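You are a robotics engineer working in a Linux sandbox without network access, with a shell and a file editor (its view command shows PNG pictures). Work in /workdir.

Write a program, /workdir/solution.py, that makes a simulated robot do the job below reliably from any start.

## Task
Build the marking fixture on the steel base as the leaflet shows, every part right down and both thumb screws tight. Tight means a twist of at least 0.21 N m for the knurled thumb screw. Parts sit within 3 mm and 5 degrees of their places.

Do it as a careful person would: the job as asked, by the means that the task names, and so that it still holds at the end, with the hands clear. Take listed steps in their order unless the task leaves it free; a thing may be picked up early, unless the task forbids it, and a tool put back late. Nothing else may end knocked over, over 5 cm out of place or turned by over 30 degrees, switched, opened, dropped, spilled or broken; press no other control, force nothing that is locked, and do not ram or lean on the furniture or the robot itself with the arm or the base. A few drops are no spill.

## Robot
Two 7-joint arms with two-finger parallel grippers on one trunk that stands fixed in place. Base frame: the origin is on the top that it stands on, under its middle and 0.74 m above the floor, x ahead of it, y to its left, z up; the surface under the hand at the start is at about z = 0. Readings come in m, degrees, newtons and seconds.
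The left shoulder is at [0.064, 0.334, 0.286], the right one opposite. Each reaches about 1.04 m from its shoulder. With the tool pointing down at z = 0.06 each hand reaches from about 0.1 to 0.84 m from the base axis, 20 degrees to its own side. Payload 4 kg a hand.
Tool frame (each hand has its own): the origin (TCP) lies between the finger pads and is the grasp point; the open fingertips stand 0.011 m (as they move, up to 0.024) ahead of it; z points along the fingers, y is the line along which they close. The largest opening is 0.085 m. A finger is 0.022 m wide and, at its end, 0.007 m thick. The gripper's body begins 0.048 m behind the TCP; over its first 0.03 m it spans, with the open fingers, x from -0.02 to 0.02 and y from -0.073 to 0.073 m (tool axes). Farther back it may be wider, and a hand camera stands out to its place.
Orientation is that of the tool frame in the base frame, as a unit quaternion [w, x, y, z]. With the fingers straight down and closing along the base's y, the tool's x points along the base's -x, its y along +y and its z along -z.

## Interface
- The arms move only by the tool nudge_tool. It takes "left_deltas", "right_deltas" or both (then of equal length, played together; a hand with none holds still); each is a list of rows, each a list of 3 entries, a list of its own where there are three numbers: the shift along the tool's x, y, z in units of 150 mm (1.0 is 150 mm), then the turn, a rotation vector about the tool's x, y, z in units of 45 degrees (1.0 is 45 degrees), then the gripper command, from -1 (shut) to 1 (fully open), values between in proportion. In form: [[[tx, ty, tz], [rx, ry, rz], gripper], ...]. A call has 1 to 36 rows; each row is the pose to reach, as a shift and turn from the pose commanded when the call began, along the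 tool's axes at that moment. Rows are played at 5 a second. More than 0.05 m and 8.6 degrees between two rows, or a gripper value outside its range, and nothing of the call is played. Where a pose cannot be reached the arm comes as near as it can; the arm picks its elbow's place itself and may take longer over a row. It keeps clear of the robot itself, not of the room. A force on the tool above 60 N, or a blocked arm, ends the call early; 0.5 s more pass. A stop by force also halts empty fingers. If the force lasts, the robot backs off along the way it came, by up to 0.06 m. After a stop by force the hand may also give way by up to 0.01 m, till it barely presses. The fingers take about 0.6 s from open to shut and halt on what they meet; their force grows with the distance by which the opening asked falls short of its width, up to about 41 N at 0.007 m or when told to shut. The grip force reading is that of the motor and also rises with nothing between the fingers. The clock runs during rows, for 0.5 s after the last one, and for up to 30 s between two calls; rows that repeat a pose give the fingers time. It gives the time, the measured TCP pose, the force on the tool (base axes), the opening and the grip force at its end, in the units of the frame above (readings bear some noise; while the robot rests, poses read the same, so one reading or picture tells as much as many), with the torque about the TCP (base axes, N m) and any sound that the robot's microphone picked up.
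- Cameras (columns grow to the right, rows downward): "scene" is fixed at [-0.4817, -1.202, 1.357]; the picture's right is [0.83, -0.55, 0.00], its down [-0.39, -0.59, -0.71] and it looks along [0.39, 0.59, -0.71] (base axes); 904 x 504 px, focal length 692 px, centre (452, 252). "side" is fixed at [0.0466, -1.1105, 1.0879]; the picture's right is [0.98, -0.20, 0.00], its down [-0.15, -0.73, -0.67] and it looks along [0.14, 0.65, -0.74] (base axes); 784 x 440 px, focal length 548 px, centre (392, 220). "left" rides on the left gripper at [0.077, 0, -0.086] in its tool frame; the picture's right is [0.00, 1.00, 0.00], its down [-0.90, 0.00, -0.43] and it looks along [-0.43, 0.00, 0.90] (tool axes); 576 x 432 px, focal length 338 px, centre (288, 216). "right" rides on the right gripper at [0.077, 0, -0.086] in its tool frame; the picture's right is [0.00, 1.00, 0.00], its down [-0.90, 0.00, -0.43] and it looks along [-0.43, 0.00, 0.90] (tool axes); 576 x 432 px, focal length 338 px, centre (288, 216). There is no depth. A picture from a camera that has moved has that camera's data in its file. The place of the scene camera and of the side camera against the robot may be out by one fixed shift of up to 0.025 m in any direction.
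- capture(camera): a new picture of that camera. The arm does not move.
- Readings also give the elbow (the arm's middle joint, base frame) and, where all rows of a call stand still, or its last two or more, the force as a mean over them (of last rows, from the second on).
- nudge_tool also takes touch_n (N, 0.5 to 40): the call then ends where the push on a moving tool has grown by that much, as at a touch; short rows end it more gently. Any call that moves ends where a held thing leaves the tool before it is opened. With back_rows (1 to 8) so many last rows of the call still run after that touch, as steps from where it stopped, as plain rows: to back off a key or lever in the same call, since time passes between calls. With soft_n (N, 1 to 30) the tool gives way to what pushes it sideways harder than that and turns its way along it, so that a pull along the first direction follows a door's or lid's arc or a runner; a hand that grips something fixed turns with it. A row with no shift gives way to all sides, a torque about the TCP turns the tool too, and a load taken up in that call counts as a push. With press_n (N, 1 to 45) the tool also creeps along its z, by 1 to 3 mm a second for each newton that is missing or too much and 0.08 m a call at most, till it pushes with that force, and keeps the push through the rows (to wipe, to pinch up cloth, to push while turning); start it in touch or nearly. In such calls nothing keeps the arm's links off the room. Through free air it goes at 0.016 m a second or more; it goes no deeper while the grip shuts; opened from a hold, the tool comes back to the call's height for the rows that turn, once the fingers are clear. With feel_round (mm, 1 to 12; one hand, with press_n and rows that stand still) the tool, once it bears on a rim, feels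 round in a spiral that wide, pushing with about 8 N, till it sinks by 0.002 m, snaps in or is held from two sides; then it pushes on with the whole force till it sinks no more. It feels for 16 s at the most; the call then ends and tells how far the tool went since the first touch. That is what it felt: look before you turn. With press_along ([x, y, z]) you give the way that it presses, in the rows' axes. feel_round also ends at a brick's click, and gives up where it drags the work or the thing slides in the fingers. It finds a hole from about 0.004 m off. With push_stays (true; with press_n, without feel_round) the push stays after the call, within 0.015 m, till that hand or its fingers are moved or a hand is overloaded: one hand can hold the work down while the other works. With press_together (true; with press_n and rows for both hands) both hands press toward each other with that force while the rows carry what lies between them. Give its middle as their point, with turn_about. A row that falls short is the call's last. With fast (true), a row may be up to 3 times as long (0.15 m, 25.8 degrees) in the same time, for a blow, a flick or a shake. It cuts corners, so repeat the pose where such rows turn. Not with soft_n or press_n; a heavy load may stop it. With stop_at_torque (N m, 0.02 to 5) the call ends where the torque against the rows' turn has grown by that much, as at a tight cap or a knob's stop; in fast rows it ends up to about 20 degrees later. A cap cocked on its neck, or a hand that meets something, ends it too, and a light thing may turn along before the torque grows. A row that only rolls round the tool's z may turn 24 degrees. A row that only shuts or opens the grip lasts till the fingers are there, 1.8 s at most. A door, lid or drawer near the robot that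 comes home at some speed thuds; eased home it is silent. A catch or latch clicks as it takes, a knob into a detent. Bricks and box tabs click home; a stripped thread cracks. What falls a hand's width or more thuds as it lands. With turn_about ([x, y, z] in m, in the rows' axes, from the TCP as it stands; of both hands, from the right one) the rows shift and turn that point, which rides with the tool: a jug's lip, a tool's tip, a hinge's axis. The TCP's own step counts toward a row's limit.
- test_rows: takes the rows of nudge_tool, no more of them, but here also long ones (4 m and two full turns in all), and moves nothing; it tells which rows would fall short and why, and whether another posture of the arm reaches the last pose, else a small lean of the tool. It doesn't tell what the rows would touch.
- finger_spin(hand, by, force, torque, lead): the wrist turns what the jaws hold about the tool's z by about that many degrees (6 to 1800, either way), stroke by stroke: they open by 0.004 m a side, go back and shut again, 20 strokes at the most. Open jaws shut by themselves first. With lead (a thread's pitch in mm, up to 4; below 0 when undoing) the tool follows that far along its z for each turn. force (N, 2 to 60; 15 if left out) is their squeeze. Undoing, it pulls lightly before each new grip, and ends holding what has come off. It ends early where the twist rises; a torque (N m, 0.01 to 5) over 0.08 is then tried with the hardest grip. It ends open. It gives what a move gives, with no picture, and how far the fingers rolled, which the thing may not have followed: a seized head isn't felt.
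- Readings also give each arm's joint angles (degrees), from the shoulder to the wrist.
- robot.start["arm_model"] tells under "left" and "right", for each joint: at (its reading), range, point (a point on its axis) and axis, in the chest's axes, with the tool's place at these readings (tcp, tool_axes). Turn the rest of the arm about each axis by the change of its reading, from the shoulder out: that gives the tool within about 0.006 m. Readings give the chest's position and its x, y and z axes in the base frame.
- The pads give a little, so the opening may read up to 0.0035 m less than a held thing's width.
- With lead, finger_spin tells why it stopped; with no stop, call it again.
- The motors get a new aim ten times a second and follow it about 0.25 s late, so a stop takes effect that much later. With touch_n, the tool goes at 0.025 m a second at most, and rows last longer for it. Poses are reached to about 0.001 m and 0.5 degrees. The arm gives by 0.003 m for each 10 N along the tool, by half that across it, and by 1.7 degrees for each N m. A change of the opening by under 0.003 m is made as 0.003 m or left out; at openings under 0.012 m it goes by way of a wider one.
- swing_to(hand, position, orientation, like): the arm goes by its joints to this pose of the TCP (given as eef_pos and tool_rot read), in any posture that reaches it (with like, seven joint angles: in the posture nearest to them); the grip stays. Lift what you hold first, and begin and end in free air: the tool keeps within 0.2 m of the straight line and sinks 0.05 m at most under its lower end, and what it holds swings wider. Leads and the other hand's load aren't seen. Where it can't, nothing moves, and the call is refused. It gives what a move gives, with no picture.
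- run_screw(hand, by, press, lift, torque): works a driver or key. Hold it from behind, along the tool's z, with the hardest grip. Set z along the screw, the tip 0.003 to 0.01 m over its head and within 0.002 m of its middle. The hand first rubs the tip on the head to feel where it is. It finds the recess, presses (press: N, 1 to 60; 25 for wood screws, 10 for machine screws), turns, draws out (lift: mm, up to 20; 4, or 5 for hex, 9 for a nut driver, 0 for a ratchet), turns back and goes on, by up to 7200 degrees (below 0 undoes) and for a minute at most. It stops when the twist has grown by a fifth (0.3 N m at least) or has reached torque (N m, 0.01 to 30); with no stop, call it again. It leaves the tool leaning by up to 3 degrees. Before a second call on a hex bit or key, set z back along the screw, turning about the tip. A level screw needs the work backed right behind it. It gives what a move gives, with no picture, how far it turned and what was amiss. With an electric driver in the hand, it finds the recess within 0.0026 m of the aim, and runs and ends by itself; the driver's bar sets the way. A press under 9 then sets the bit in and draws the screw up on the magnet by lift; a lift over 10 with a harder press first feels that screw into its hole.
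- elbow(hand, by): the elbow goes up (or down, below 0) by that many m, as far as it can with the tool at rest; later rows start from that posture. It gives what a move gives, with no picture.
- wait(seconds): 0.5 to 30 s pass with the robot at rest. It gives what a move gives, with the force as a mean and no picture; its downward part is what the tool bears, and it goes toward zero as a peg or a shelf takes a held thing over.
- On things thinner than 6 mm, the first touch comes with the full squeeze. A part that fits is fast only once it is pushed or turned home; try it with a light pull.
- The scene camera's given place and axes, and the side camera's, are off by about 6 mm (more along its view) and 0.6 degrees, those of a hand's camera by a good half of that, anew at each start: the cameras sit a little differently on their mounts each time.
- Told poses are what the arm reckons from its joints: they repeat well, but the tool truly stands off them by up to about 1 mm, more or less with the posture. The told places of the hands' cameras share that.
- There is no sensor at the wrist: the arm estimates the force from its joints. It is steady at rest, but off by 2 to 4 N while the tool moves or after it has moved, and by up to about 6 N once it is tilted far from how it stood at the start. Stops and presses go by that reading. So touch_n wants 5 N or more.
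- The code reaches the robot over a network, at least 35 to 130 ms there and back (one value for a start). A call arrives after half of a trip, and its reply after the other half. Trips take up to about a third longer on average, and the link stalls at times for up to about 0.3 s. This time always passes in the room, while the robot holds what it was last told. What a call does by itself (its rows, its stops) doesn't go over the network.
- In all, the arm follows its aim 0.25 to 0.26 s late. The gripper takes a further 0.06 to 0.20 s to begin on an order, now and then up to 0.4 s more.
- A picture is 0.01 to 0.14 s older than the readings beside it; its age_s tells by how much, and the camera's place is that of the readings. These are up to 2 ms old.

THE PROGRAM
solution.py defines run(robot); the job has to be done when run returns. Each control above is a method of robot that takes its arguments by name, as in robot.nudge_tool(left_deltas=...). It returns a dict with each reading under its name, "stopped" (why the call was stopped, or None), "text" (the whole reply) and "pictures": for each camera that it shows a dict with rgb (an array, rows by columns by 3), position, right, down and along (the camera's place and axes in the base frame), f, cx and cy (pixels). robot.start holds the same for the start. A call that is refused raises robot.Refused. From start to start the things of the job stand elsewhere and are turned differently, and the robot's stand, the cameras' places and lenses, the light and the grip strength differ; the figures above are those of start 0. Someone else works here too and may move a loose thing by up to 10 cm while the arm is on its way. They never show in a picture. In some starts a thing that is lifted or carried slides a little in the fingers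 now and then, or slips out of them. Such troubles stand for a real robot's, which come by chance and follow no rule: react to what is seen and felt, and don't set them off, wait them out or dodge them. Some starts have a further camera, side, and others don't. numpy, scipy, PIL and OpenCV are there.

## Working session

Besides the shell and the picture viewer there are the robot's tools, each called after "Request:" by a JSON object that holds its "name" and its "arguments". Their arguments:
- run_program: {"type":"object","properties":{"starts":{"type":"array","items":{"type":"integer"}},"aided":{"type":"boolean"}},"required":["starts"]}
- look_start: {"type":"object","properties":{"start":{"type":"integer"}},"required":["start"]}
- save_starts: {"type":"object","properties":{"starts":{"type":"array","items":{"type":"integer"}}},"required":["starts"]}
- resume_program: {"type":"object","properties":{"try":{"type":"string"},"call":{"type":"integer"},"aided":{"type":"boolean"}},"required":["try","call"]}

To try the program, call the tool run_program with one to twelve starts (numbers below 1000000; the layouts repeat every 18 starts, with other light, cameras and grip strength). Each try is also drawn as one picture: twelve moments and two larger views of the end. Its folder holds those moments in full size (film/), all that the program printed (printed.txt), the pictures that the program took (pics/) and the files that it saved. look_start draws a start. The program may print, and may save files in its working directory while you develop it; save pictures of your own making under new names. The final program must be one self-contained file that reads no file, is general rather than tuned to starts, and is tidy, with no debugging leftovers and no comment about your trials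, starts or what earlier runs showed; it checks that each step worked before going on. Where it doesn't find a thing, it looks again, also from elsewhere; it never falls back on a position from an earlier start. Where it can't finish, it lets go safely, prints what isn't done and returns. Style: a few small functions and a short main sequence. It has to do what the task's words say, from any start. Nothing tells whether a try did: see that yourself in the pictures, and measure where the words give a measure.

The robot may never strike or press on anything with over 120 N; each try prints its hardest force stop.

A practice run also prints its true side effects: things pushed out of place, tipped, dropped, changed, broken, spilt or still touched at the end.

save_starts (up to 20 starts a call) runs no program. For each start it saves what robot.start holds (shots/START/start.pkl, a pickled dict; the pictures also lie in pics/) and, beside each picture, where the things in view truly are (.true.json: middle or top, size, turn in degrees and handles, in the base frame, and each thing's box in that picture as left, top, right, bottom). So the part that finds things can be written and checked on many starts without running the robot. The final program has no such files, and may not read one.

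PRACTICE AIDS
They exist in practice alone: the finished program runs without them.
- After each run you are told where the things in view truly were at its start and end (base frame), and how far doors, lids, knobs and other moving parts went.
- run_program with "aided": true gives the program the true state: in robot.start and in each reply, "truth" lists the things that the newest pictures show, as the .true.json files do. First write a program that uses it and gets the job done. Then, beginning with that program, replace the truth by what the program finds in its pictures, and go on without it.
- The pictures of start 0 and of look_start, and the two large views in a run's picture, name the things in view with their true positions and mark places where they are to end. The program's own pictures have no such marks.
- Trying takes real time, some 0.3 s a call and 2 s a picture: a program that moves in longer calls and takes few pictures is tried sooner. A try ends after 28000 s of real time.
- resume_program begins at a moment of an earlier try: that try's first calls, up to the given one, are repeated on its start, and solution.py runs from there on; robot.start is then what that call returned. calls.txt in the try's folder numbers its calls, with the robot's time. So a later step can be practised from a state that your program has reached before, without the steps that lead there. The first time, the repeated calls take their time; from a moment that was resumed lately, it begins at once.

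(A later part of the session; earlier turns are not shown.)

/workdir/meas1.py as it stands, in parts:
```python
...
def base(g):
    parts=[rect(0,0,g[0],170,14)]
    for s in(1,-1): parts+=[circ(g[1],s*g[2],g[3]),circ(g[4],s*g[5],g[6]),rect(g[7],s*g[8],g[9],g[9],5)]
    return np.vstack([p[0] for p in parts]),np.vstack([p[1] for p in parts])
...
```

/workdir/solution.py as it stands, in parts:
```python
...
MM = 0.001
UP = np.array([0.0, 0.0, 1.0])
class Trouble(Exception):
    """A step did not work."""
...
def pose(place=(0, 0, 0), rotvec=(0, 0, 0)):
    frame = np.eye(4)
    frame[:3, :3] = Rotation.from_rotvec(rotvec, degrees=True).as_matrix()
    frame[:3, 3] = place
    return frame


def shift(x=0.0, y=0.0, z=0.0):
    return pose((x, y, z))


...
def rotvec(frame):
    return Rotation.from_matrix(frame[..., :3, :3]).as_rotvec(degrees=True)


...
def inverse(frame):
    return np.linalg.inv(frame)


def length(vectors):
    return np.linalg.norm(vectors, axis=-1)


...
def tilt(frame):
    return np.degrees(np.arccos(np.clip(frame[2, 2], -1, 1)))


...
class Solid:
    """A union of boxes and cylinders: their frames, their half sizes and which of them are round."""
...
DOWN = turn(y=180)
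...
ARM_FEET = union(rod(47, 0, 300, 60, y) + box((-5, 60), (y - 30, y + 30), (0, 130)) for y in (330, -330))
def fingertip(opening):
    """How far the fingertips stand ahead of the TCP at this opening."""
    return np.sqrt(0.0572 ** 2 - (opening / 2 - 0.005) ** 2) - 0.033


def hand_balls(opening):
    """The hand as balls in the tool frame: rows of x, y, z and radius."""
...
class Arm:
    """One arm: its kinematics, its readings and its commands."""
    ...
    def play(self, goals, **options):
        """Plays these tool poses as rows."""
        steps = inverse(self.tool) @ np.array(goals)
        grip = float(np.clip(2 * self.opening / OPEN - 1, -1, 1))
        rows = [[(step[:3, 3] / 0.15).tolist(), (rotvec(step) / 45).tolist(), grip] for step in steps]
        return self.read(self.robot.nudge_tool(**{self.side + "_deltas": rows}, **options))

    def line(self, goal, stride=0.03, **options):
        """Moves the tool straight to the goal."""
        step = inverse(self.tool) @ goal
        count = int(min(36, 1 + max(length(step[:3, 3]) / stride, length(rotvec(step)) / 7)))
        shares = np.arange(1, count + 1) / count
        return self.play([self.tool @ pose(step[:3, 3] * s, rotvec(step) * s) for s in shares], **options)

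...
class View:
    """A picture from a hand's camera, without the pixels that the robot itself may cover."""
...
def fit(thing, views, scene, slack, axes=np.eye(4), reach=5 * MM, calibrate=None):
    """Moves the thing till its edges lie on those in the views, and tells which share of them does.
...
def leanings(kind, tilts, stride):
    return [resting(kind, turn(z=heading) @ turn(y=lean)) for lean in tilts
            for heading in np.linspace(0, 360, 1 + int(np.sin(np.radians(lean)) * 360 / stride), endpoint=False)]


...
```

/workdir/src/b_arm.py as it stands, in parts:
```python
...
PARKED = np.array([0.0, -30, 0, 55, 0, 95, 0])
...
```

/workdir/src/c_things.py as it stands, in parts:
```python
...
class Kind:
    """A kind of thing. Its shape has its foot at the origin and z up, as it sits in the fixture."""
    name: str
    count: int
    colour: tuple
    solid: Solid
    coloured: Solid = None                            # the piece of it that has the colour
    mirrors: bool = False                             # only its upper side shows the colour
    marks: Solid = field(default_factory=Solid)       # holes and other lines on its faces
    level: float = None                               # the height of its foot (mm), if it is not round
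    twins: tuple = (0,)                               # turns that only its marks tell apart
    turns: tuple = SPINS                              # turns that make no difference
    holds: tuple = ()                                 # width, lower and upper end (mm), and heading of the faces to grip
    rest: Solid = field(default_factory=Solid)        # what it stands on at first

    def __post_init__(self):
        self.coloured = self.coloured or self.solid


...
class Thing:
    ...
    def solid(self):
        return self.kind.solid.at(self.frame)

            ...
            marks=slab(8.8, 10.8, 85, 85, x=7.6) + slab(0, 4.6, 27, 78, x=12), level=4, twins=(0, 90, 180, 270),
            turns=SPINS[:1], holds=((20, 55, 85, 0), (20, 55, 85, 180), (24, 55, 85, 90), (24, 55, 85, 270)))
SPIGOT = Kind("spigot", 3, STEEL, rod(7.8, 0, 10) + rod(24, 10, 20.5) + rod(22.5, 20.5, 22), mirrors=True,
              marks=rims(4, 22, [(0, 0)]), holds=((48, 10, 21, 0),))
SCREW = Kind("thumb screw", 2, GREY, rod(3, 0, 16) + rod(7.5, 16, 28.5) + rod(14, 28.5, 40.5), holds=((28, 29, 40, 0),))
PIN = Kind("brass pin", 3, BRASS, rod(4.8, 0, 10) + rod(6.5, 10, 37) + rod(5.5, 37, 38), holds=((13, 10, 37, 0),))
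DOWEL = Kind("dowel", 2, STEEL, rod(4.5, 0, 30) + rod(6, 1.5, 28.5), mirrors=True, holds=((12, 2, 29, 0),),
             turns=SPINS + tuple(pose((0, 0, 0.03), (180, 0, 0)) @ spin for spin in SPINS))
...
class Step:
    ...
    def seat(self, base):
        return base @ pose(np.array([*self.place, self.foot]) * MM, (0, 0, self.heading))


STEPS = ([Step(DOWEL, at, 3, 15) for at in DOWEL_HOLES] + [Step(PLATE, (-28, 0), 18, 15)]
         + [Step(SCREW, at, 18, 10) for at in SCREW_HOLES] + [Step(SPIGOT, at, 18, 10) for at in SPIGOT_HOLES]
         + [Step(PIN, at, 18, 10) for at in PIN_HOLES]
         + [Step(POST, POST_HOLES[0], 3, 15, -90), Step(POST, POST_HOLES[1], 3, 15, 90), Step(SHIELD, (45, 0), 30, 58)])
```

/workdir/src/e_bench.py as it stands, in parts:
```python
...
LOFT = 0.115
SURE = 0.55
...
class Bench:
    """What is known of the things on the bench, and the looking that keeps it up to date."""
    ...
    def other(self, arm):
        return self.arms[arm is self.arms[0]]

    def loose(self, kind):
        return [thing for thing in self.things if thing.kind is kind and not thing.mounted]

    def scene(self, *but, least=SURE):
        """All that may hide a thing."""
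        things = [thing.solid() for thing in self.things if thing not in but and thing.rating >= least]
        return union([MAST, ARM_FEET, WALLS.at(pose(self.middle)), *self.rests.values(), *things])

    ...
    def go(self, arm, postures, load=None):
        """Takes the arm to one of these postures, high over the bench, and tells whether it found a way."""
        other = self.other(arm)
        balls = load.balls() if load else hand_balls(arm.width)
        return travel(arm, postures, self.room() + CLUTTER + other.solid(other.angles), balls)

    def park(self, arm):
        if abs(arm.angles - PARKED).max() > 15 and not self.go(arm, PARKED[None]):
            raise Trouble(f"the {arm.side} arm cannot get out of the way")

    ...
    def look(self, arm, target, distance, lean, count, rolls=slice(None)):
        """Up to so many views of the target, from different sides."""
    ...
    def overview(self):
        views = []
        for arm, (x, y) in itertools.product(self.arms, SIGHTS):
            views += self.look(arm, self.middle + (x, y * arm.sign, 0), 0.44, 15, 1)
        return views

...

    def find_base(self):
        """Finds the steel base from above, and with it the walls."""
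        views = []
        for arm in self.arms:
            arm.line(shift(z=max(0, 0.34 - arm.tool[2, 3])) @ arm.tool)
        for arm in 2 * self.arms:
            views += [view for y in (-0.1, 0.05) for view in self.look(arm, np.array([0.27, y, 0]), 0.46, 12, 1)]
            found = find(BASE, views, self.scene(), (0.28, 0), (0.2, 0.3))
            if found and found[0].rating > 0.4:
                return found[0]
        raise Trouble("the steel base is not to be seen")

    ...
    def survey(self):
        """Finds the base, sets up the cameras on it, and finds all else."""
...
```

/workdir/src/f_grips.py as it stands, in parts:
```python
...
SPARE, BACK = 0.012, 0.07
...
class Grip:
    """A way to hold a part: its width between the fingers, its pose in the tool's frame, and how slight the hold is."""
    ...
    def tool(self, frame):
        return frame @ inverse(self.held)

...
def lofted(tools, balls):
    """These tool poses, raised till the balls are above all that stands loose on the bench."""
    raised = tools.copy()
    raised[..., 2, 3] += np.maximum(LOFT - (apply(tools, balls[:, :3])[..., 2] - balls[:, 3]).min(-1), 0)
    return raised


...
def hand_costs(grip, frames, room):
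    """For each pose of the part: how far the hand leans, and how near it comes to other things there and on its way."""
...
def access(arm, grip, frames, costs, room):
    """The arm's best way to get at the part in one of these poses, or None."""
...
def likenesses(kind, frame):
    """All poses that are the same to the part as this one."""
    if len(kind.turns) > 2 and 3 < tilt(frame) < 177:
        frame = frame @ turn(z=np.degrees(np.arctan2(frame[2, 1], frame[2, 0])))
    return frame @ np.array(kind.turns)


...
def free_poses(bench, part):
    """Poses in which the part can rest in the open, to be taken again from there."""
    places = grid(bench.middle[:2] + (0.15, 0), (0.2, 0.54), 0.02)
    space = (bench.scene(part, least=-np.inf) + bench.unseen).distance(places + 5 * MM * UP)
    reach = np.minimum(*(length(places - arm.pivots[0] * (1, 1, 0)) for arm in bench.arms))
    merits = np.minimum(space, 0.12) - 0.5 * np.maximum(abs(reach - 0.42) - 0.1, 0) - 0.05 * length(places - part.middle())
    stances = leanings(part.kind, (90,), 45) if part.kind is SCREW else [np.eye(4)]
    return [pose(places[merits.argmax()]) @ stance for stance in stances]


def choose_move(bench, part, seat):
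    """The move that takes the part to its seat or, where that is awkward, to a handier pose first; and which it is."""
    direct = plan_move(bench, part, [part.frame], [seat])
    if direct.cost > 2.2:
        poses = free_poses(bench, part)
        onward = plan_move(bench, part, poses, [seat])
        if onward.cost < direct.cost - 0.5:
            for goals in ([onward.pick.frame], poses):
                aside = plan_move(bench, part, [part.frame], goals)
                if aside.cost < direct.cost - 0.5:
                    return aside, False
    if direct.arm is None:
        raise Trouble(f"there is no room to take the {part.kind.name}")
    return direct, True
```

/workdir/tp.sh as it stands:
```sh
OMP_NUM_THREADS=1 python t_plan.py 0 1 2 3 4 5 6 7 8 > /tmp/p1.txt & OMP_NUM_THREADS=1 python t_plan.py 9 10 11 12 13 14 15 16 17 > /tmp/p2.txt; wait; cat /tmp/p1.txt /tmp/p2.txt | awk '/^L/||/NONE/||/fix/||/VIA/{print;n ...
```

```bash
cd /workdir && python - <<'E'
p='src/f_grips.py'; s=open(p).read()
s=s.replace("    stances = leanings(part.kind, (90,), 45) if part.kind is SCREW else [np.eye(4)]\n    return [pose(places[merits.argmax()]) @ stance for stance in stances]",
"    return [pose(places[merits.argmax()]) @ stance for stance in leanings(part.kind, part.kind.resting, 45)]")
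s=s.replace("if direct.cost > 2.2:","if direct.cost > 2.4 and part.kind.resting:")
open(p,'w').write(s)
p='src/c_things.py'; s=open(p).read()
s=s.replace('''    rest: Solid = field(default_factory=Solid)        # what it stands on at first
''','''    resting: tuple = ()                               # tilts in which it can be set down on the bench
    rest: Solid = field(default_factory=Solid)        # what it stands on at first
''')
s=s.replace("holds=((48, 10, 21, 0),)","holds=((48, 10, 21, 0),), resting=(0,)").replace("holds=((28, 29, 40, 0),)","holds=((28, 29, 40, 0),), resting=(90,)").replace("holds=((13, 10, 37, 0),)","holds=((13, 10, 37, 0),), resting=(0, 90)").replace("holds=((12, 2, 29, 0),),","holds=((12, 2, 29, 0),), resting=(0, 90),")
s=s.replace("(24, 55, 85, 270))","(24, 55, 85, 270)), resting=(90,)")
open(p,'w').write(s)
p='src/e_bench.py'; s=open(p).read()
s=s.replace('''    def find_base(self):''','''    def close_up(self, thing):
        """Near views of the thing from several sides."""
        views, middle = [], thing.middle()
        for arm in sorted(self.arms, key=lambda arm: arm.sign * (self.middle[1] - middle[1])):
            if len(views) < 2:
                views += self.look(arm, middle, 0.25 + 0.6 * thing.kind.solid.halves.max(), 28, 3)
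        return views

    def locate(self, kind, choice):
        """A loose part of this kind, just seen from near by."""
        for _ in range(4):
            parts = sorted(self.loose(kind), key=lambda part: (part.rating < SURE, part.middle()[1]))
            for part in np.roll(parts, -choice):
                views = self.close_up(part)
                self.things = [thing for thing in self.things if thing is not part]
                self.update(views)
                seen = [each for each in self.loose(kind) if each.rating >= SURE and length(each.middle() - part.middle()) < 0.03]
                if seen:
                    return max(seen, key=lambda each: each.rating)
            if all(part.rating < SURE for part in self.loose(kind)):
                self.update(self.overview())
        raise Trouble(f"no {kind.name} is to be seen")

    def find_base(self):''')
open(p,'w').write(s)
E
cat > src/g_skills.py <<'E'
# ---------------------------------------------------------------- the work

def holds(arm, grip):
    return abs(arm.width - grip.width) < min(4 * MM, 0.6 * grip.width)


def check_hold(arm, grip):
    if not holds(arm, grip):
        raise Trouble(f"the {grip.kind.name} is not in the hand")


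def go_over(bench, arm, posture, load=None):
    bench.park(bench.other(arm))
    if not bench.go(arm, posture[None], load):
        raise Trouble(f"the {arm.side} arm finds no clear way")


def edge_in(arm, goal):
    """Takes the tool the last stretch to the goal, slowly, and stops at a touch."""
    arm.line(goal, 5 * MM, touch_n=10)
    if length(arm.tool[:3, 3] - goal[:3, 3]) > 3 * MM:
        raise Trouble("something is in the hand's way")


def withdraw(arm, grip):
    """Opens the hand and takes it back from where it worked."""
    arm.grip(grip.width + SPARE)
    if arm.tool[2, 3] < LOFT + 0.02:
        arm.line(arm.tool @ shift(z=-BACK), 0.02)


def rise(arm, balls):
    arm.line(lofted(arm.tool, balls), 0.02)


def reach_for(bench, part, arm, grip, way):
    """Brings the open hand around the part, after a last look at it."""
    arm.grip(grip.width + SPARE)
    go_over(bench, arm, way.empty)
    arm.line(grip.tool(way.frame) @ shift(z=-BACK))
    seen = Thing(part.kind, way.frame)
    support = fit(seen, [bench.view(arm)], bench.scene(part), (3, 3, 0.5, 0.5, 0.5, 2))
    print("  hover", round(support, 2), ((seen.frame - way.frame)[:3, 3] / MM).round(1))  # DEV
    if support < 0.3:
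        raise Trouble(f"the {part.kind.name} is not where it was")
    part.frame = seen.frame
    edge_in(arm, grip.tool(part.frame))


def pick(bench, part, move):
    """Takes the part and lifts it."""
    reach_for(bench, part, move.arm, move.grip, move.pick)
    move.arm.grip(0)
    check_hold(move.arm, move.grip)
    rise(move.arm, move.grip.balls())
    bench.things.remove(part)
    check_hold(move.arm, move.grip)


def regauge(bench, arm, grip):
    """The grip as the hand's camera shows it now, for the part may have slid in the fingers."""
    view = bench.view(arm)
    seen = Thing(grip.kind, arm.tool @ grip.held)
    support = fit(seen, [view], Solid(), (3, 0.3, 3, 0.3, 3, 0.3), arm.tool, 4 * MM)
    e = inverse(arm.tool @ grip.held) @ seen.frame  # DEV
    print("  held", round(support, 2), (e[:3, 3] / MM).round(1), rotvec(e).round(1))  # DEV
    return Grip(grip.kind, grip.width, inverse(arm.tool) @ seen.frame) if support > 0.4 else grip


def press_down(arm, force, **options):
    """Presses the held part straight down."""
    return arm.play([arm.tool] * 2, press_n=force, press_along=(arm.tool[:3, :3].T @ -UP).tolist(), **options)


def set_in(bench, arm, grip, goal, depth):
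    """Lowers the held part to the goal, feeling for the hole of this depth where it lands on the rim."""
    for width in (4, 6, 8):
        arm.line(shift(z=depth + 0.015) @ grip.tool(goal), 0.02)
        check_hold(arm, grip)
        grip = regauge(bench, arm, grip)
        arm.line(shift(z=depth + 0.006) @ grip.tool(goal), 0.01)
        for options in ({}, {"feel_round": width}, {}):
            r = press_down(arm, 10, **options)
            check_hold(arm, grip)
            print("  press", options, (((arm.tool @ grip.held) - goal)[:3, 3] / MM).round(1), arm.force, (r["stopped"] or "")[-90:-44])  # DEV
            if (arm.tool @ grip.held)[2, 3] - goal[2, 3] < min(0.45 * depth, 5 * MM):
                return
    raise Trouble(f"the {grip.kind.name} does not go in")


def set_down(arm, grip, goal):
    """Lowers the held part till it bears on what is under it."""
    arm.line(shift(z=0.01) @ grip.tool(goal), 0.02)
    arm.line(shift(z=-2 * MM) @ grip.tool(goal), 2 * MM, touch_n=8)


def is_seated(bench, part, views):
    seen = Thing(part.kind, part.frame)
    support = fit(seen, views, bench.scene(part), (1.5, 1.5, 4, 1, 1, 1), reach=4 * MM)
    print("  seated", round(support, 2), ((seen.frame - part.frame)[:3, 3] / MM).round(1))  # DEV
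    return support > 0.3 and abs(seen.frame[2, 3] - part.frame[2, 3]) < 4 * MM


def transfer(bench, part, move, depth):
    """Takes the part where the move says: into a hole of this depth, or else onto the bench."""
    arm, grip = move.arm, move.grip
    goal = bench.bases[arm] @ inverse(bench.things[0].frame) @ move.place.frame
    try:
        pick(bench, part, move)
        try:
            go_over(bench, arm, move.place.loaded, grip)
            check_hold(arm, grip)
            if depth:
                set_in(bench, arm, grip, goal, depth)
            else:
                set_down(arm, grip, goal)
            part.frame = goal
        except Trouble:
            if holds(arm, grip):
                rise(arm, grip.balls())
                go_over(bench, arm, move.pick.loaded, grip)
                set_down(arm, grip, part.frame)
            raise
        finally:
            bench.things.append(part)
    finally:
        withdraw(arm, grip)
        view = bench.view(arm)
        rise(arm, hand_balls(arm.width))
    return view


def mount(bench, step):
    """Finds a part for the step and seats it."""
    for attempt in range(8):
        try:
            part = bench.locate(step.kind, attempt // 3)
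            move, direct = choose_move(bench, part, step.seat(bench.things[0].frame))
            view = transfer(bench, part, move, step.depth * MM if direct else 0)
            part.mounted = direct and is_seated(bench, part, [view])
            if part.mounted:
                return part
        except Trouble as trouble:
            print(f"{step.kind.name}: {trouble}")
    raise Trouble(f"the {step.kind.name} could not be seated")


def tighten(bench, screw):
    """Spins the thumb screw down till it is tight."""
    grip = Grip(SCREW, 0.028, inverse(shift(z=0.027) @ DOWN @ shift(z=-fingertip(0.028))))
    frames, room = likenesses(SCREW, screw.frame), bench.room(screw)
    costs = hand_costs(grip, frames, room + ARM_FEET)
    ways = {arm: access(arm, grip, frames, costs, room + bench.other(arm).solid(PARKED)) for arm in bench.arms}
    arm = min(ways, key=lambda arm: ways[arm].cost if ways[arm] else np.inf)
    print("  spin", arm.side, costs.round(1))  # DEV
    try:
        reach_for(bench, screw, arm, grip, ways[arm])
        for _ in range(4):
            reply = arm.read(bench.robot.finger_spin(hand=arm.side, by=1000, force=15, torque=0.3, lead=1.0))
            print("  spun", arm.angles[6], (arm.tool[:3, 3] / MM).round(1), arm.force, [l for l in reply["text"].split("\n") if "rolled" in l or "stop" in l])  # DEV
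            if reply["stopped"]:
                break
    finally:
        withdraw(arm, grip)
        rise(arm, hand_balls(arm.width))
    screw.frame = shift(z=-6 * MM) @ screw.frame


def run(robot):
    bench = Bench(robot)
    try:
        bench.survey()
        for step in STEPS:
            part = mount(bench, step)
            if step.kind is SCREW:
                tighten(bench, part)
        print("The fixture is built.")
    except Trouble as trouble:
        print(f"Not finished: {trouble}")
    for arm in bench.arms:
        bench.park(arm)
E
cat > src/y_log.py <<'E'


# ---- dev logging
import pickle, time
np.set_printoptions(precision=3, suppress=True, linewidth=200)
_LOG, _T0, _STATE = [], time.process_time(), {}
def _centre(t):
    s = t.kind.solid; lo = (s.frames[:, 2, 3] - s.halves[:, 2]).min(); hi = (s.frames[:, 2, 3] + s.halves[:, 2]).max()
    return (t.frame @ [0, 0, (lo + hi) / 2, 1])[:3]
def _things(b): return [(t.kind.name, t.frame, t.rating, t.mounted) for t in b.things]
_read = Arm.read
def read(self, reply):
    _STATE['t'] = reply.get('time_s', 0)
    if reply.get('stopped') and 'sank' not in reply['stopped']: print('   STOP', reply['stopped'][:130])
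    snd = [l for l in reply.get('text', '').split('\n') if 'sound' in l or 'heard' in l or 'thud' in l]
    if snd: print('   SOUND', snd)
    return _read(self, reply)
Arm.read = read
def view(self, arm):
    import inspect
    arm.read(self.robot.wait(seconds=0.5)); r = self.robot.capture(camera=arm.side); pic = r["pictures"][arm.side]
    balls = np.vstack([each.balls() for each in self.arms])
    if r.get('truth'): _STATE['truth'] = r['truth']
    _LOG.append(dict(tag=[f.function for f in inspect.stack()[1:4]], side=arm.side, tool=arm.tool, angles=arm.angles, width=arm.width, t=_STATE['t'], other=self.other(arm).angles,
        pic={k: v for k, v in pic.items() if k != 'rgb'}, balls=balls.astype('f4'), truth=r.get('truth'), things=_things(self), mount=arm.mount_error, base=self.bases.get(arm), rests={k.name: (v.frames, v.halves) for k, v in self.rests.items()}, extra=dict(_STATE.get('extra', {}))))
    return View(pic, arm, balls)
Bench.view = view
def _dump(): pickle.dump(_LOG, open('log.pkl', 'wb'))
def _err(t):
    tr = [x for x in _STATE.get('truth', []) if 'centre' in x and x['name'].split()[-1][:4] in t.kind.name + ' ' and 'rest' not in x['name']]
    if not tr: return ''
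    x = min(tr, key=lambda x: length(_centre(t) - x['centre']))
    return f"err {((_centre(t) - x['centre']) / MM).round(1)} true tilt {x.get('tilt')} yaw {x.get('yaw')}"
def _desc(t): return f"{t.kind.name} {(_centre(t) / MM).round()} t{tilt(t.frame):.0f} h{np.degrees(np.arctan2(t.frame[1, 0], t.frame[0, 0])):.0f} r{t.rating:.2f}"
def _stamp(): return f"[t{_STATE['t']:.0f} v{len(_LOG)} cpu{time.process_time() - _T0:.0f}]"
_update = Bench.update
def update(self, views):
    before = {t: t.rating for t in self.things}; _update(self, views)
    new = [_desc(t) for t in self.things if t not in before]; doubt = [_desc(t) for t in before if t.rating < SURE and t.rating != before[t]]
    print(' update', _stamp(), len(views), 'new', new, 'doubt', doubt)
Bench.update = update
_cal = Bench.calibrate
def calibrate(self, arm, base):
    r = _cal(self, arm, base); print(' cal', _stamp(), arm.side, r, (base.frame[:3, 3] / MM).round(1), (arm.mount_error * 1000).round(1)); return r
Bench.calibrate = calibrate
_choose = choose_move
def choose_move(bench, part, seat):
    print(' part', _desc(part), _err(part)); m, d = _choose(bench, part, seat); g = m.grip; _STATE['extra'] = dict(kind=part.kind.name, held=g.held, width=g.width, pick=m.pick.frame, place=m.place.frame)
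    print(' move', _stamp(), 'direct' if d else 'ASIDE', f"C{m.cost:.2f} {m.arm.side} g{g.cost:.2f} c{m.pick.cost:.2f}/{m.place.cost:.2f} lean{180 - tilt(g.tool(m.pick.frame)):.0f}/{180 - tilt(g.tool(m.place.frame)):.0f}"); return m, d
_mount = mount
def mount(bench, step):
    print('STEP', step.kind.name, step.place, _stamp())
    try: p = _mount(bench, step); print(' done', _err(p)); return p
    finally: _dump()
_run = run
def run(robot):
    try: _run(robot)
    finally: _dump(); print('END', _stamp())
E
cat > mk.sh <<'E'
#!/bin/sh
# mk.sh [final]
cd /workdir
if [ "$1" = final ]; then for f in src/[a-g]_*.py; do cat $f; echo; echo; done | grep -v '# DEV' | cat -s > /dev/null; python mkfinal.py
else for f in src/[a-g]_*.py src/y_log.py $1; do cat $f; echo; done > solution.py; fi
python -c "import ast;ast.parse(open('solution.py').read())" && wc -l solution.py
E
chmod +x mk.sh; ./mk.sh
```

```text
1232 solution.py
```

Request:
{"name": "run_program", "arguments": {"starts": [5], "aided": true}}

```text
start 5: the program ran to its end; ended at 3191 s after 1254 calls; force stops 0; side effects: none; picture: runs/017_start5/film.png
truly, at the start (base frame, m): blue nest plate middle [0.382, 0.222, 0.017], turned -1.0 degrees; dowel pin middle [0.536, -0.257, 0.015], turned 16.0 degrees; grooved post middle [0.457, -0.33, 0.046], turned -90.0 degrees; dowel pin middle [0.151, -0.286, 0.015], turned -106.0 degrees; grooved post middle [0.457, -0.39, 0.046], turned 90.0 degrees; round spigot middle [0.12, 0.225, 0.011], turned 28.0 degrees; brass stop pin middle [0.445, 0.127, 0.019], turned 104.0 degrees; round spigot middle [0.577, 0.298, 0.011], turned -90.0 degrees; brass stop pin middle [0.338, 0.287, 0.019], turned -79.0 degrees; round spigot middle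 [0.173, 0.359, 0.011], turned 139.0 degrees; brass stop pin middle [0.481, 0.13, 0.019], turned 69.0 degrees; orange beam shield middle [0.362, -0.216, 0.049], turned -72.0 degrees; knurled thumb screw middle [0.598, -0.343, 0.014], turned 64.0 degrees; knurled thumb screw middle [0.337, -0.503, 0.014], turned 91.0 degrees; plate rest middle [0.382, 0.222, 0.006], turned -91.0 degrees; spigot block middle [0.377, 0.377, 0.008], turned -90.0 degrees
truly, at the end (base frame, m): blue nest plate middle [0.263, -0.006, 0.023], turned -90.0 degrees; dowel pin middle [0.25, -0.113, 0.018], turned 56.0 degrees; grooved post middle [0.457, -0.33, 0.046], turned -90.0 degrees; dowel pin middle [0.25, 0.103, 0.018], turned -101.0 degrees; grooved post middle [0.457, -0.39, 0.046], turned 90.0 degrees; round spigot middle [0.263, 0.064, 0.029], turned 115.0 degrees; brass stop pin middle [0.445, 0.127, 0.019], turned 104.0 degrees; round spigot middle [0.264, -0.005, 0.029], turned -11.0 degrees; brass stop pin middle [0.338, 0.287, 0.019], turned -79.0 degrees; round spigot middle [0.266, 0.041, 0.051], turned -64.0 degrees; brass stop pin middle [0.481, 0.13, 0.019], turned 69.0 degrees; orange beam shield middle [0.362, -0.216, 0.049], turned -72.0 degrees; knurled thumb screw middle [0.264, -0.14, 0.032], turned 174.0 degrees; knurled thumb screw middle [0.264, 0.13, 0.032], turned -94.0 degrees
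truly, parts that move: brown mailer left inner wall turns from 90 (shut) to 0 (open) degrees: 0 at the start, 0 to 0 on the way, 0 at the end
-30 r0.33'] doubt ['spigot [558.  32.  26.] t90 h-90 r0.14']
 update [t2530 v256 cpu320] 12 new ['spigot [788. 230.  25.] t100 h1 r0.30'] doubt ['spigot [369. -27.  21.] t57 h164 r-0.08', 'spigot [ 771. -337.   21.] t56 h-30 r0.08']
 update [t2559 v258 cpu324] 2 new ['spigot [754. -57.  12.] t180 h-180 r0.41', 'spigot [659.  95.  24.] t90 h148 r0.40'] doubt []
 update [t2586 v261 cpu328] 3 new [] doubt []
 update [t2650 v273 cpu338] 12 new ['spigot [635. 181.  15.] t0 h-0 r0.57'] doubt ['spigot [754. -57.  12.] t180 h-180 r0.38']
spigot: no spigot is to be seen
 update [t2690 v276 cpu346] 3 new ['spigot [ 310. -163.   13.] t12 h-1 r0.52', 'spigot [368. 139.  26.] t126 h-148 r0.31'] doubt ['leaflet [655. -20. 137.] t0 h-1 r0.44', 'spigot [659.  95.  24.] t90 h148 r-0.03']
 update [t2731 v279 cpu352] 3 new ['spigot [ 487. -205.   15.] t0 h3 r0.43'] doubt []
spigot: the left arm cannot go there: it found no way there; nothing moved
 update [t2772 v284 cpu357] 3 new ['spigot [567.  45.  24.] t98 h-1 r0.52'] doubt []
 update [t2797 v287 cpu361] 3 new ['spigot [ 558. -217.   23.] t90 h-2 r0.59'] doubt []
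 update [t2818 v290 cpu365] 3 new ['spigot [560. -13.  26.] t107 h1 r0.54'] doubt []
 update [t2854 v293 cpu370] 3 new ['spigot [353.  32.  23.] t124 h178 r0.43'] doubt ['spigot [560. -13.  26.] t107 h1 r0.37']
 update [t2922 v305 cpu383] 12 new ['spigot [556.   6.  27.] t90 h85 r0.48'] doubt ['spigot [353.  32.  23.] t124 h178 r0.07']
 update [t2950 v308 cpu386] 3 new ['spigot [ 350. -148.   11.] t21 h178 r0.50', 'spigot [352. 143.  11.] t11 h1 r0.39'] doubt ['spigot [556.   6.  27.] t90 h85 r0.33']
 update [t2982 v311 cpu390] 3 new [] doubt []
 update [t3052 v323 cpu404] 12 new ['spigot [ 246. -167.   20.] t53 h99 r0.33'] doubt ['spigot [ 350. -148.   11.] t21 h178 r0.17', 'spigot [352. 143.  11.] t11 h1 r0.18']
 update [t3082 v326 cpu407] 3 new ['spigot [225.  41.  24.] t97 h-180 r0.44', 'spigot [233. -10.  23.] t83 h-179 r0.44'] doubt ['spigot [352. 143.  11.] t11 h1 r0.36']
 update [t3111 v329 cpu411] 3 new ['spigot [566. 163.  13.] t25 h58 r0.47', 'spigot [ 344. -140.   20.] t151 h120 r0.41'] doubt ['spigot [225.  41.  24.] t97 h-180 r0.32', 'spigot [233. -10.  23.] t83 h-179 r0.02']
 update [t3175 v341 cpu421] 12 new ['spigot [ 137. -609.   26.] t102 h-85 r0.40'] doubt ['spigot [566. 163.  13.] t25 h58 r0.38', 'spigot [ 344. -140.   20.] t151 h120 r0.44']
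spigot: no spigot is to be seen
Not finished: the spigot could not be seated
END [t3191 v341 cpu421]
```

```bash
cd /workdir; head -130 runs/017_start5/printed.txt | cut -c1-420
```

```text
 cal [t124 v18 cpu5] left True [292.5  -6.2  -0.6] [ 1.9  0.9 -7.3  5.1  2.1 -3.1]
 cal [t163 v22 cpu6] right True [291.5  -5.3   1.5] [-5.2 -2.1  0.4 -8.   3.5  3.4]
 update [t163 v22 cpu54] 12 new ['leaflet [655. -20. 137.] t0 h-1 r0.87', 'beam shield [ 362. -215.   51.] t0 h107 r0.87', 'nest plate [383. 221.  16.] t0 h89 r0.94', 'spigot block [378. 376.   7.] t0 h90 r0.93', 'screw block [ 376. -359.   10.] t0 h90 r0.82', 'grooved post [ 456. -329.   50.] t0 h-87 r0.76', 'grooved post [ 456. -391.   49.] t0 h90 r0.72', 'spigot [174. 358.  10.] t0 h3 r0.75', 'spigot [577. 297.  1
STEP dowel (-42, 108) [t163 v22 cpu54]
 update [t209 v25 cpu56] 3 new ['dowel [ 151. -286.   17.] t0 h-0 r0.80'] doubt []
 part dowel [ 151. -286.   17.] t0 h-0 r0.80 
 move [t209 v25 cpu63] direct C2.05 left g1.11 c0.84/0.10 lean15/15
  hover 0.76 [ 1.6 -0.8 -0.1]
  held 0.58 [-0.7  0.3 -0.7] [ 0.1  0.3 -0. ]
  press {} [-0.6 -0.1 16.7] [ 0.9 -0.9  2.6] 
  press {'feel_round': 4} [0.6 1.2 0.8] [ 2.2 -2.9  1.7] ank and bears again, or is held from two sides
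  seated 0.82 [ 0.2 -0.4 -0. ]
 done 
STEP dowel (-42, -108) [t263 v28 cpu63]
 update [t288 v31 cpu67] 3 new ['dowel [ 535. -257.   17.] t0 h-0 r0.77'] doubt []
 part dowel [ 535. -257.   17.] t0 h-0 r0.77 
 move [t288 v31 cpu71] direct C0.81 right g0.77 c0.01/0.04 lean0/0
  hover 0.78 [-0.3  0.9 -0. ]
  held 0.23 [ 0.4 -0.   0.2] [-0.  -0.1 -0. ]
  press {} [ 0.2  0.5 14.5] [ 2.  -0.2 -1. ] 
  press {'feel_round': 4} [ 0.9  0.6 -1.5] [ 3.1 -0.4  0.2] ank and bears again, or is held from two sides
  seated 0.83 [0.2 0.4 1.7]
 done 
STEP nest plate (-28, 0) [t338 v34 cpu71]
 update [t363 v37 cpu76] 3 new ['nest plate [382. 221.  17.] t0 h89 r0.93'] doubt []
 part nest plate [382. 221.  17.] t0 h89 r0.93 err [ 0.5 -0.9  0. ] true tilt 0 yaw -1.0
 move [t363 v37 cpu77] direct C1.29 left g1.25 c0.02/0.03 lean0/0
  hover 0.96 [-0.3 -0.1 -0.1]
  held 0.91 [-0.1 -1.3  0.3] [0.2 0.  0. ]
  press {} [ 0.1  0.1 14.8] [ 0.5  0.2 -2.7] 
  press {'feel_round': 4} [-1.4 -0.5 -0.2] [ 2.7 -0.4 -1.5] ank and bears again, or is held from two sides
  seated 0.93 [-0.7 -0.3  0.2]
 done err [ 0.5 -0.3 -0.6] true tilt 0 yaw -90.0
STEP thumb screw (-28, 135) [t407 v40 cpu77]
 update [t431 v43 cpu82] 3 new ['thumb screw [ 337. -503.   15.] t90 h-178 r0.70', 'thumb screw [ 336. -506.   18.] t0 h1 r0.50'] doubt []
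 part thumb screw [ 337. -503.   15.] t90 h-178 r0.70 err [-0.4  0.5  1. ] true tilt 90 yaw 91.0
thumb screw: there is no room to take the thumb screw
 update [t469 v46 cpu87] 3 new ['thumb screw [ 336. -502.   15.] t90 h-176 r0.71', 'thumb screw [ 607. -348.   15.] t90 h-60 r0.68'] doubt ['thumb screw [ 336. -506.   18.] t0 h1 r0.45']
 part thumb screw [ 336. -502.   15.] t90 h-176 r0.71 err [-0.5  0.9  1.4] true tilt 90 yaw 91.0
 move [t469 v46 cpu87] direct C1.80 right g0.74 c0.48/0.57 lean45/45
  hover 0.62 [ 1.   0.3 -0. ]
  held 0.71 [2.7 0.1 0.3] [ 0.1  3.2 -0. ]
  press {} [0.6 0.3 8.7] [ 0.6 -1.9  3.1] 
  press {'feel_round': 4} [ 3.2 -1.1 -2. ] [ 1.   0.4 -2.4] ank and bears again, or is held from two sides
  seated 0.74 [ 0.2 -1.1 -1.4]
 done err [ 0.6 -0.1  1.9] true tilt 0 yaw -172.0
  spin left [0. 0. 0. 0. 0. 0. 0. 0. 0. 0. 0. 0. 0. 0. 0. 0. 0. 0. 0. 0. 0. 0. 0. 0.]
  hover 0.66 [-0.2 -1.7 -0.1]
  spun 100.8 [264.4 129.8  68.5] [-0.1 -1.1  2.7] ['fingers rolled: 1000.0']
   STOP the twist at the wrist rose to the torque asked for
  spun 54.7 [263.8 129.5  66.1] [0.5 0.4 1.7] ['fingers rolled: 700.0', 'stopped: the twist at the wrist rose to the torque asked for']
STEP thumb screw (-28, -135) [t666 v50 cpu88]
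 update [t695 v53 cpu92] 3 new ['thumb screw [ 597. -342.   15.] t90 h157 r0.70'] doubt []
 part thumb screw [ 597. -342.   15.] t90 h157 r0.70 err [-1.4  0.9  1.1] true tilt 90 yaw 64.0
 move [t695 v53 cpu92] direct C1.65 right g0.74 c0.45/0.46 lean45/45
  hover 0.56 [ 0.8 -0.4 -0. ]
thumb screw: the thumb screw is not in the hand
 update [t747 v58 cpu96] 3 new ['thumb screw [ 640. -311.   15.] t90 h108 r0.71'] doubt []
 update [t769 v61 cpu100] 3 new ['thumb screw [ 639. -311.   15.] t90 h110 r0.67'] doubt []
 part thumb screw [ 639. -311.   15.] t90 h110 r0.67 err [-1.3  0.7  1.1] true tilt 90 yaw 110.0
 move [t769 v61 cpu102] direct C2.09 right g0.74 c0.27/1.08 lean30/60
  hover 0.56 [-0.1  0.3 -0. ]
  held 0.72 [ 0.5 -0.1  0.3] [ 0.  -2.4  0. ]
  press {} [ 0.1 -0.7  6.8] [ 4.3 -1.3 -4.2] 
  press {'feel_round': 4} [-0.1 -0.2 -1.5] [ 6.7 -3.3  4.6] 
  seated 0.69 [0.6 0.6 0.2]
 done err [-1.5 -0.1  1.7] true tilt 0 yaw 91.0
  spin right [0. 0. 0. 0. 0. 0. 0. 0. 0. 0. 0. 0. 0. 0. 0. 0. 0. 0. 0. 0. 0. 0. 0. 0.]
  hover 0.69 [ 1.  -0.6 -0. ]
  spun -126.6 [ 262.8 -141.    66.3] [ 2.6 -0.7 -1.7] ['fingers rolled: 1000.0']
   STOP the twist at the wrist rose to the torque asked for
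  spun -91.1 [ 263.2 -140.1   63.2] [ 2.5 -1.9 -1.6] ['fingers rolled: 716.0', 'stopped: the twist at the wrist rose to the torque asked for']
STEP spigot (-28, 70) [t973 v65 cpu103]
 update [t1003 v68 cpu108] 3 new ['spigot [120. 224.  10.] t0 h4 r0.79', 'spigot [173. 358.  10.] t0 h-3 r0.69'] doubt []
 part spigot [120. 224.  10.] t0 h4 r0.79 err [ 0.4 -1.  -0.7] true tilt 0 yaw 28.0
 move [t1003 v68 cpu112] direct C1.51 right g0.95 c0.45/0.10 lean5/5
  hover 0.84 [-0.5  0.9  0.6]
  held 0.86 [-0.6 -0.3  1.3] [ 0.  -0.8  0. ]
  press {} [-0.6 -0.5  8.4] [ 2.  -1.4  0.5] 
  press {'feel_round': 4} [-1.1 -0.1  0.4] [14.8 -3.4  4.3] 
  seated 0.86 [-1.4 -0.   0.8]
 done err [1.1 0.9 1.6] true tilt 0 yaw 115.0
STEP spigot (-28, 0) [t1068 v71 cpu113]
 update [t1094 v74 cpu118] 3 new ['spigot [577. 297.  10.] t0 h0 r0.61'] doubt []
 part spigot [577. 297.  10.] t0 h0 r0.61 err [ 0.4 -0.9 -0.9] true tilt 0 yaw -90.0
 move [t1094 v74 cpu119] direct C0.87 left g0.86 c0.00/0.01 lean0/0
  hover 0.81 [ 0.  -0.2  0.1]
   STOP stopped in row 4 (left hand): the held thing left the tool; the commanded pose is now the measured one
spigot: the spigot is not in the hand
 update [t1153 v79 cpu124] 3 new ['spigot [783. 230.  22.] t59 h-0 r0.40'] doubt []
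 update [t1176 v82 cpu129] 3 new ['spigot [174. 358.  10.] t0 h1 r0.81'] doubt []
 part spigot [174. 358.  10.] t0 h1 r0.81 err [ 0.8 -0.8 -0.8] true tilt 0 yaw 139.0
 move [t1176 v82 cpu134] direct C1.78 right g0.95 c0.80/0.03 lean5/5
  hover 0.84 [-0.2  1.2  0.8]
  held 0.75 [-1.4  0.   2.3] [-0.1 -0.2 -0. ]
  press {} [ 0.3  1.5 22.2] [ 0.6 -1.9  8.7] 
  press {'feel_round': 4} [-0.9  2.4 21.9] [ 2.2 -3.   5.2] 
  press {} [-0.7  2.5 21.9] [ 1.8 -3.2  9.5] 
  held 0.76 [-0.   0.2 -0.1] [-0.1  0.2  0. ]
  press {} [ 1.2  0.6 21.9] [3.6 0.4 9. ] 
  press {'feel_round': 6} [ 0.4 -5.3 21.9] [ 5.  -1.1  6.2] 
  press {} [ 0.1 -5.1 21.8] [ 3.8 -1.2  8.6] 
  held 0.83 [-0.2 -0.4  0.3] [ 0.1 -0.1  0. ]
  press {} [ 0.   1.  21.7] [ 0.4 -2.3  8.2] 
  press {'feel_round': 8} [-6.   2.1 21.7] [ 2.  -3.9  7.8] 
  press {} [-5.9  2.4 21.6] [ 1.  -3.9 10.2] 
spigot: the right arm finds no clear way
 update [t1318 v90 cpu138] 3 new ['spigot [234. 138.  23.] t76 h178 r0.36'] doubt []
 update [t1333 v92 cpu141] 2 new ['spigot [ 741. -101.   23.] t90 h-94 r0.49', 'spigot [611. 124.  26.] t107 h-148 r0.43'] doubt []
 update [t1391 v104 cpu151] 12 new [] doubt []
 update [t1404 v104 cpu152] 0 new [] doubt []
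 update [t1422 v107 cpu157] 3 new [] doubt []
spigot: the left arm cannot go there: it found no way there; nothing moved
 update [t1498 v121 cpu170] 12 new ['spigot [768.  27.  24.] t90 h-145 r0.41', 'spigot [573. -14.  16.] t0 h2 r0.38'] doubt []
 update [t1513 v121 cpu171] 0 new [] doubt []
 update [t1535 v124 cpu178] 3 new ['spigot [368. -27.  25.] t90 h83 r0.39', 'spigot [557.  23.  24.] t90 h89 r0.35'] doubt []
 update [t1604 v136 cpu191] 12 new ['spigot [662. -15.  24.] t90 h-56 r0.40'] doubt ['spigot [368. -27.  25.] t90 h83 r-0.06', 'spigot [557.  23.  24.] t90 h89 r0.44']
 update [t1645 v139 cpu195] 3 new ['spigot [ 570. -195.   17.] t0 h-2 r0.54', 'spigot [ 546. -170.   24.] t77 h1 r0.42'] doubt []
 update [t1666 v141 cpu201] 2 new ['spigot [ 564. -174.   28.] t90 h-89 r0.60', 'spigot [558.  28.  22.] t90 h-70 r0.57'] doubt ['spigot [ 546. -170.   24.] t77 h1 r0.44']
 update [t1702 v144 cpu205] 3 new ['spigot [571. 165.  16.] t0 h-1 r0.44', 'spigot [ 549. -175.   23.] t90 h77 r0.42'] doubt ['spigot [ 564. -174.   28.] t90 h-89 r0.40']
 update [t1732 v147 cpu209] 3 new ['spigot [350. 143.  11.] t0 h-0 r0.33'] doubt ['spigot [ 549. -175.   23.] t90 h77 r0.14']
 update [t1800 v159 cpu220] 12 new ['spigot [  70. -609.   26.] t126 h-113 r0.36'] doubt ['spigot [350. 143.  11.] t0 h-0 r0.20']
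spigot: no spigot is to be seen
 update [t1836 v162 cpu225] 3 new ['spigot [783.  26.  23.] t90 h-144 r0.32'] doubt []
 update [t1870 v165 cpu229] 3 new ['spigot [ 283. -608.   24.] t101 h-94 r0.34'] doubt []
 update [t1939 v177 cpu240] 12 new ['spigot [ 787. -273.   24.] t90 h89 r0.36'] doubt ['spigot [ 283. -608.   24.] t101 h-94 r0.46']
 update [t1961 v179 cpu244] 2 new ['spigot [ 784. -444.   25.] t90 h-117 r0.32'] doubt []
 update [t1986 v182 cpu247] 3 new ['spigot [ 120. -345.   24.] t90 h128 r0.53', 'spigot [  69. -605.   24.] t90 h161 r0.35'] doubt []
 update [t2059 v194 cpu258] 12 new ['spigot [ 561. -139.   26.] t104 h-1 r0.48'] doubt ['spigot [ 120. -345.   24.] t90 h128 r0.11', 'spigot [  69. -605.   24.] t90 h161 r0.43']
 update [t2086 v197 cpu262] 3 new ['spigot [560.  48.  24.] t90 h-149 r0.42'] doubt []
```

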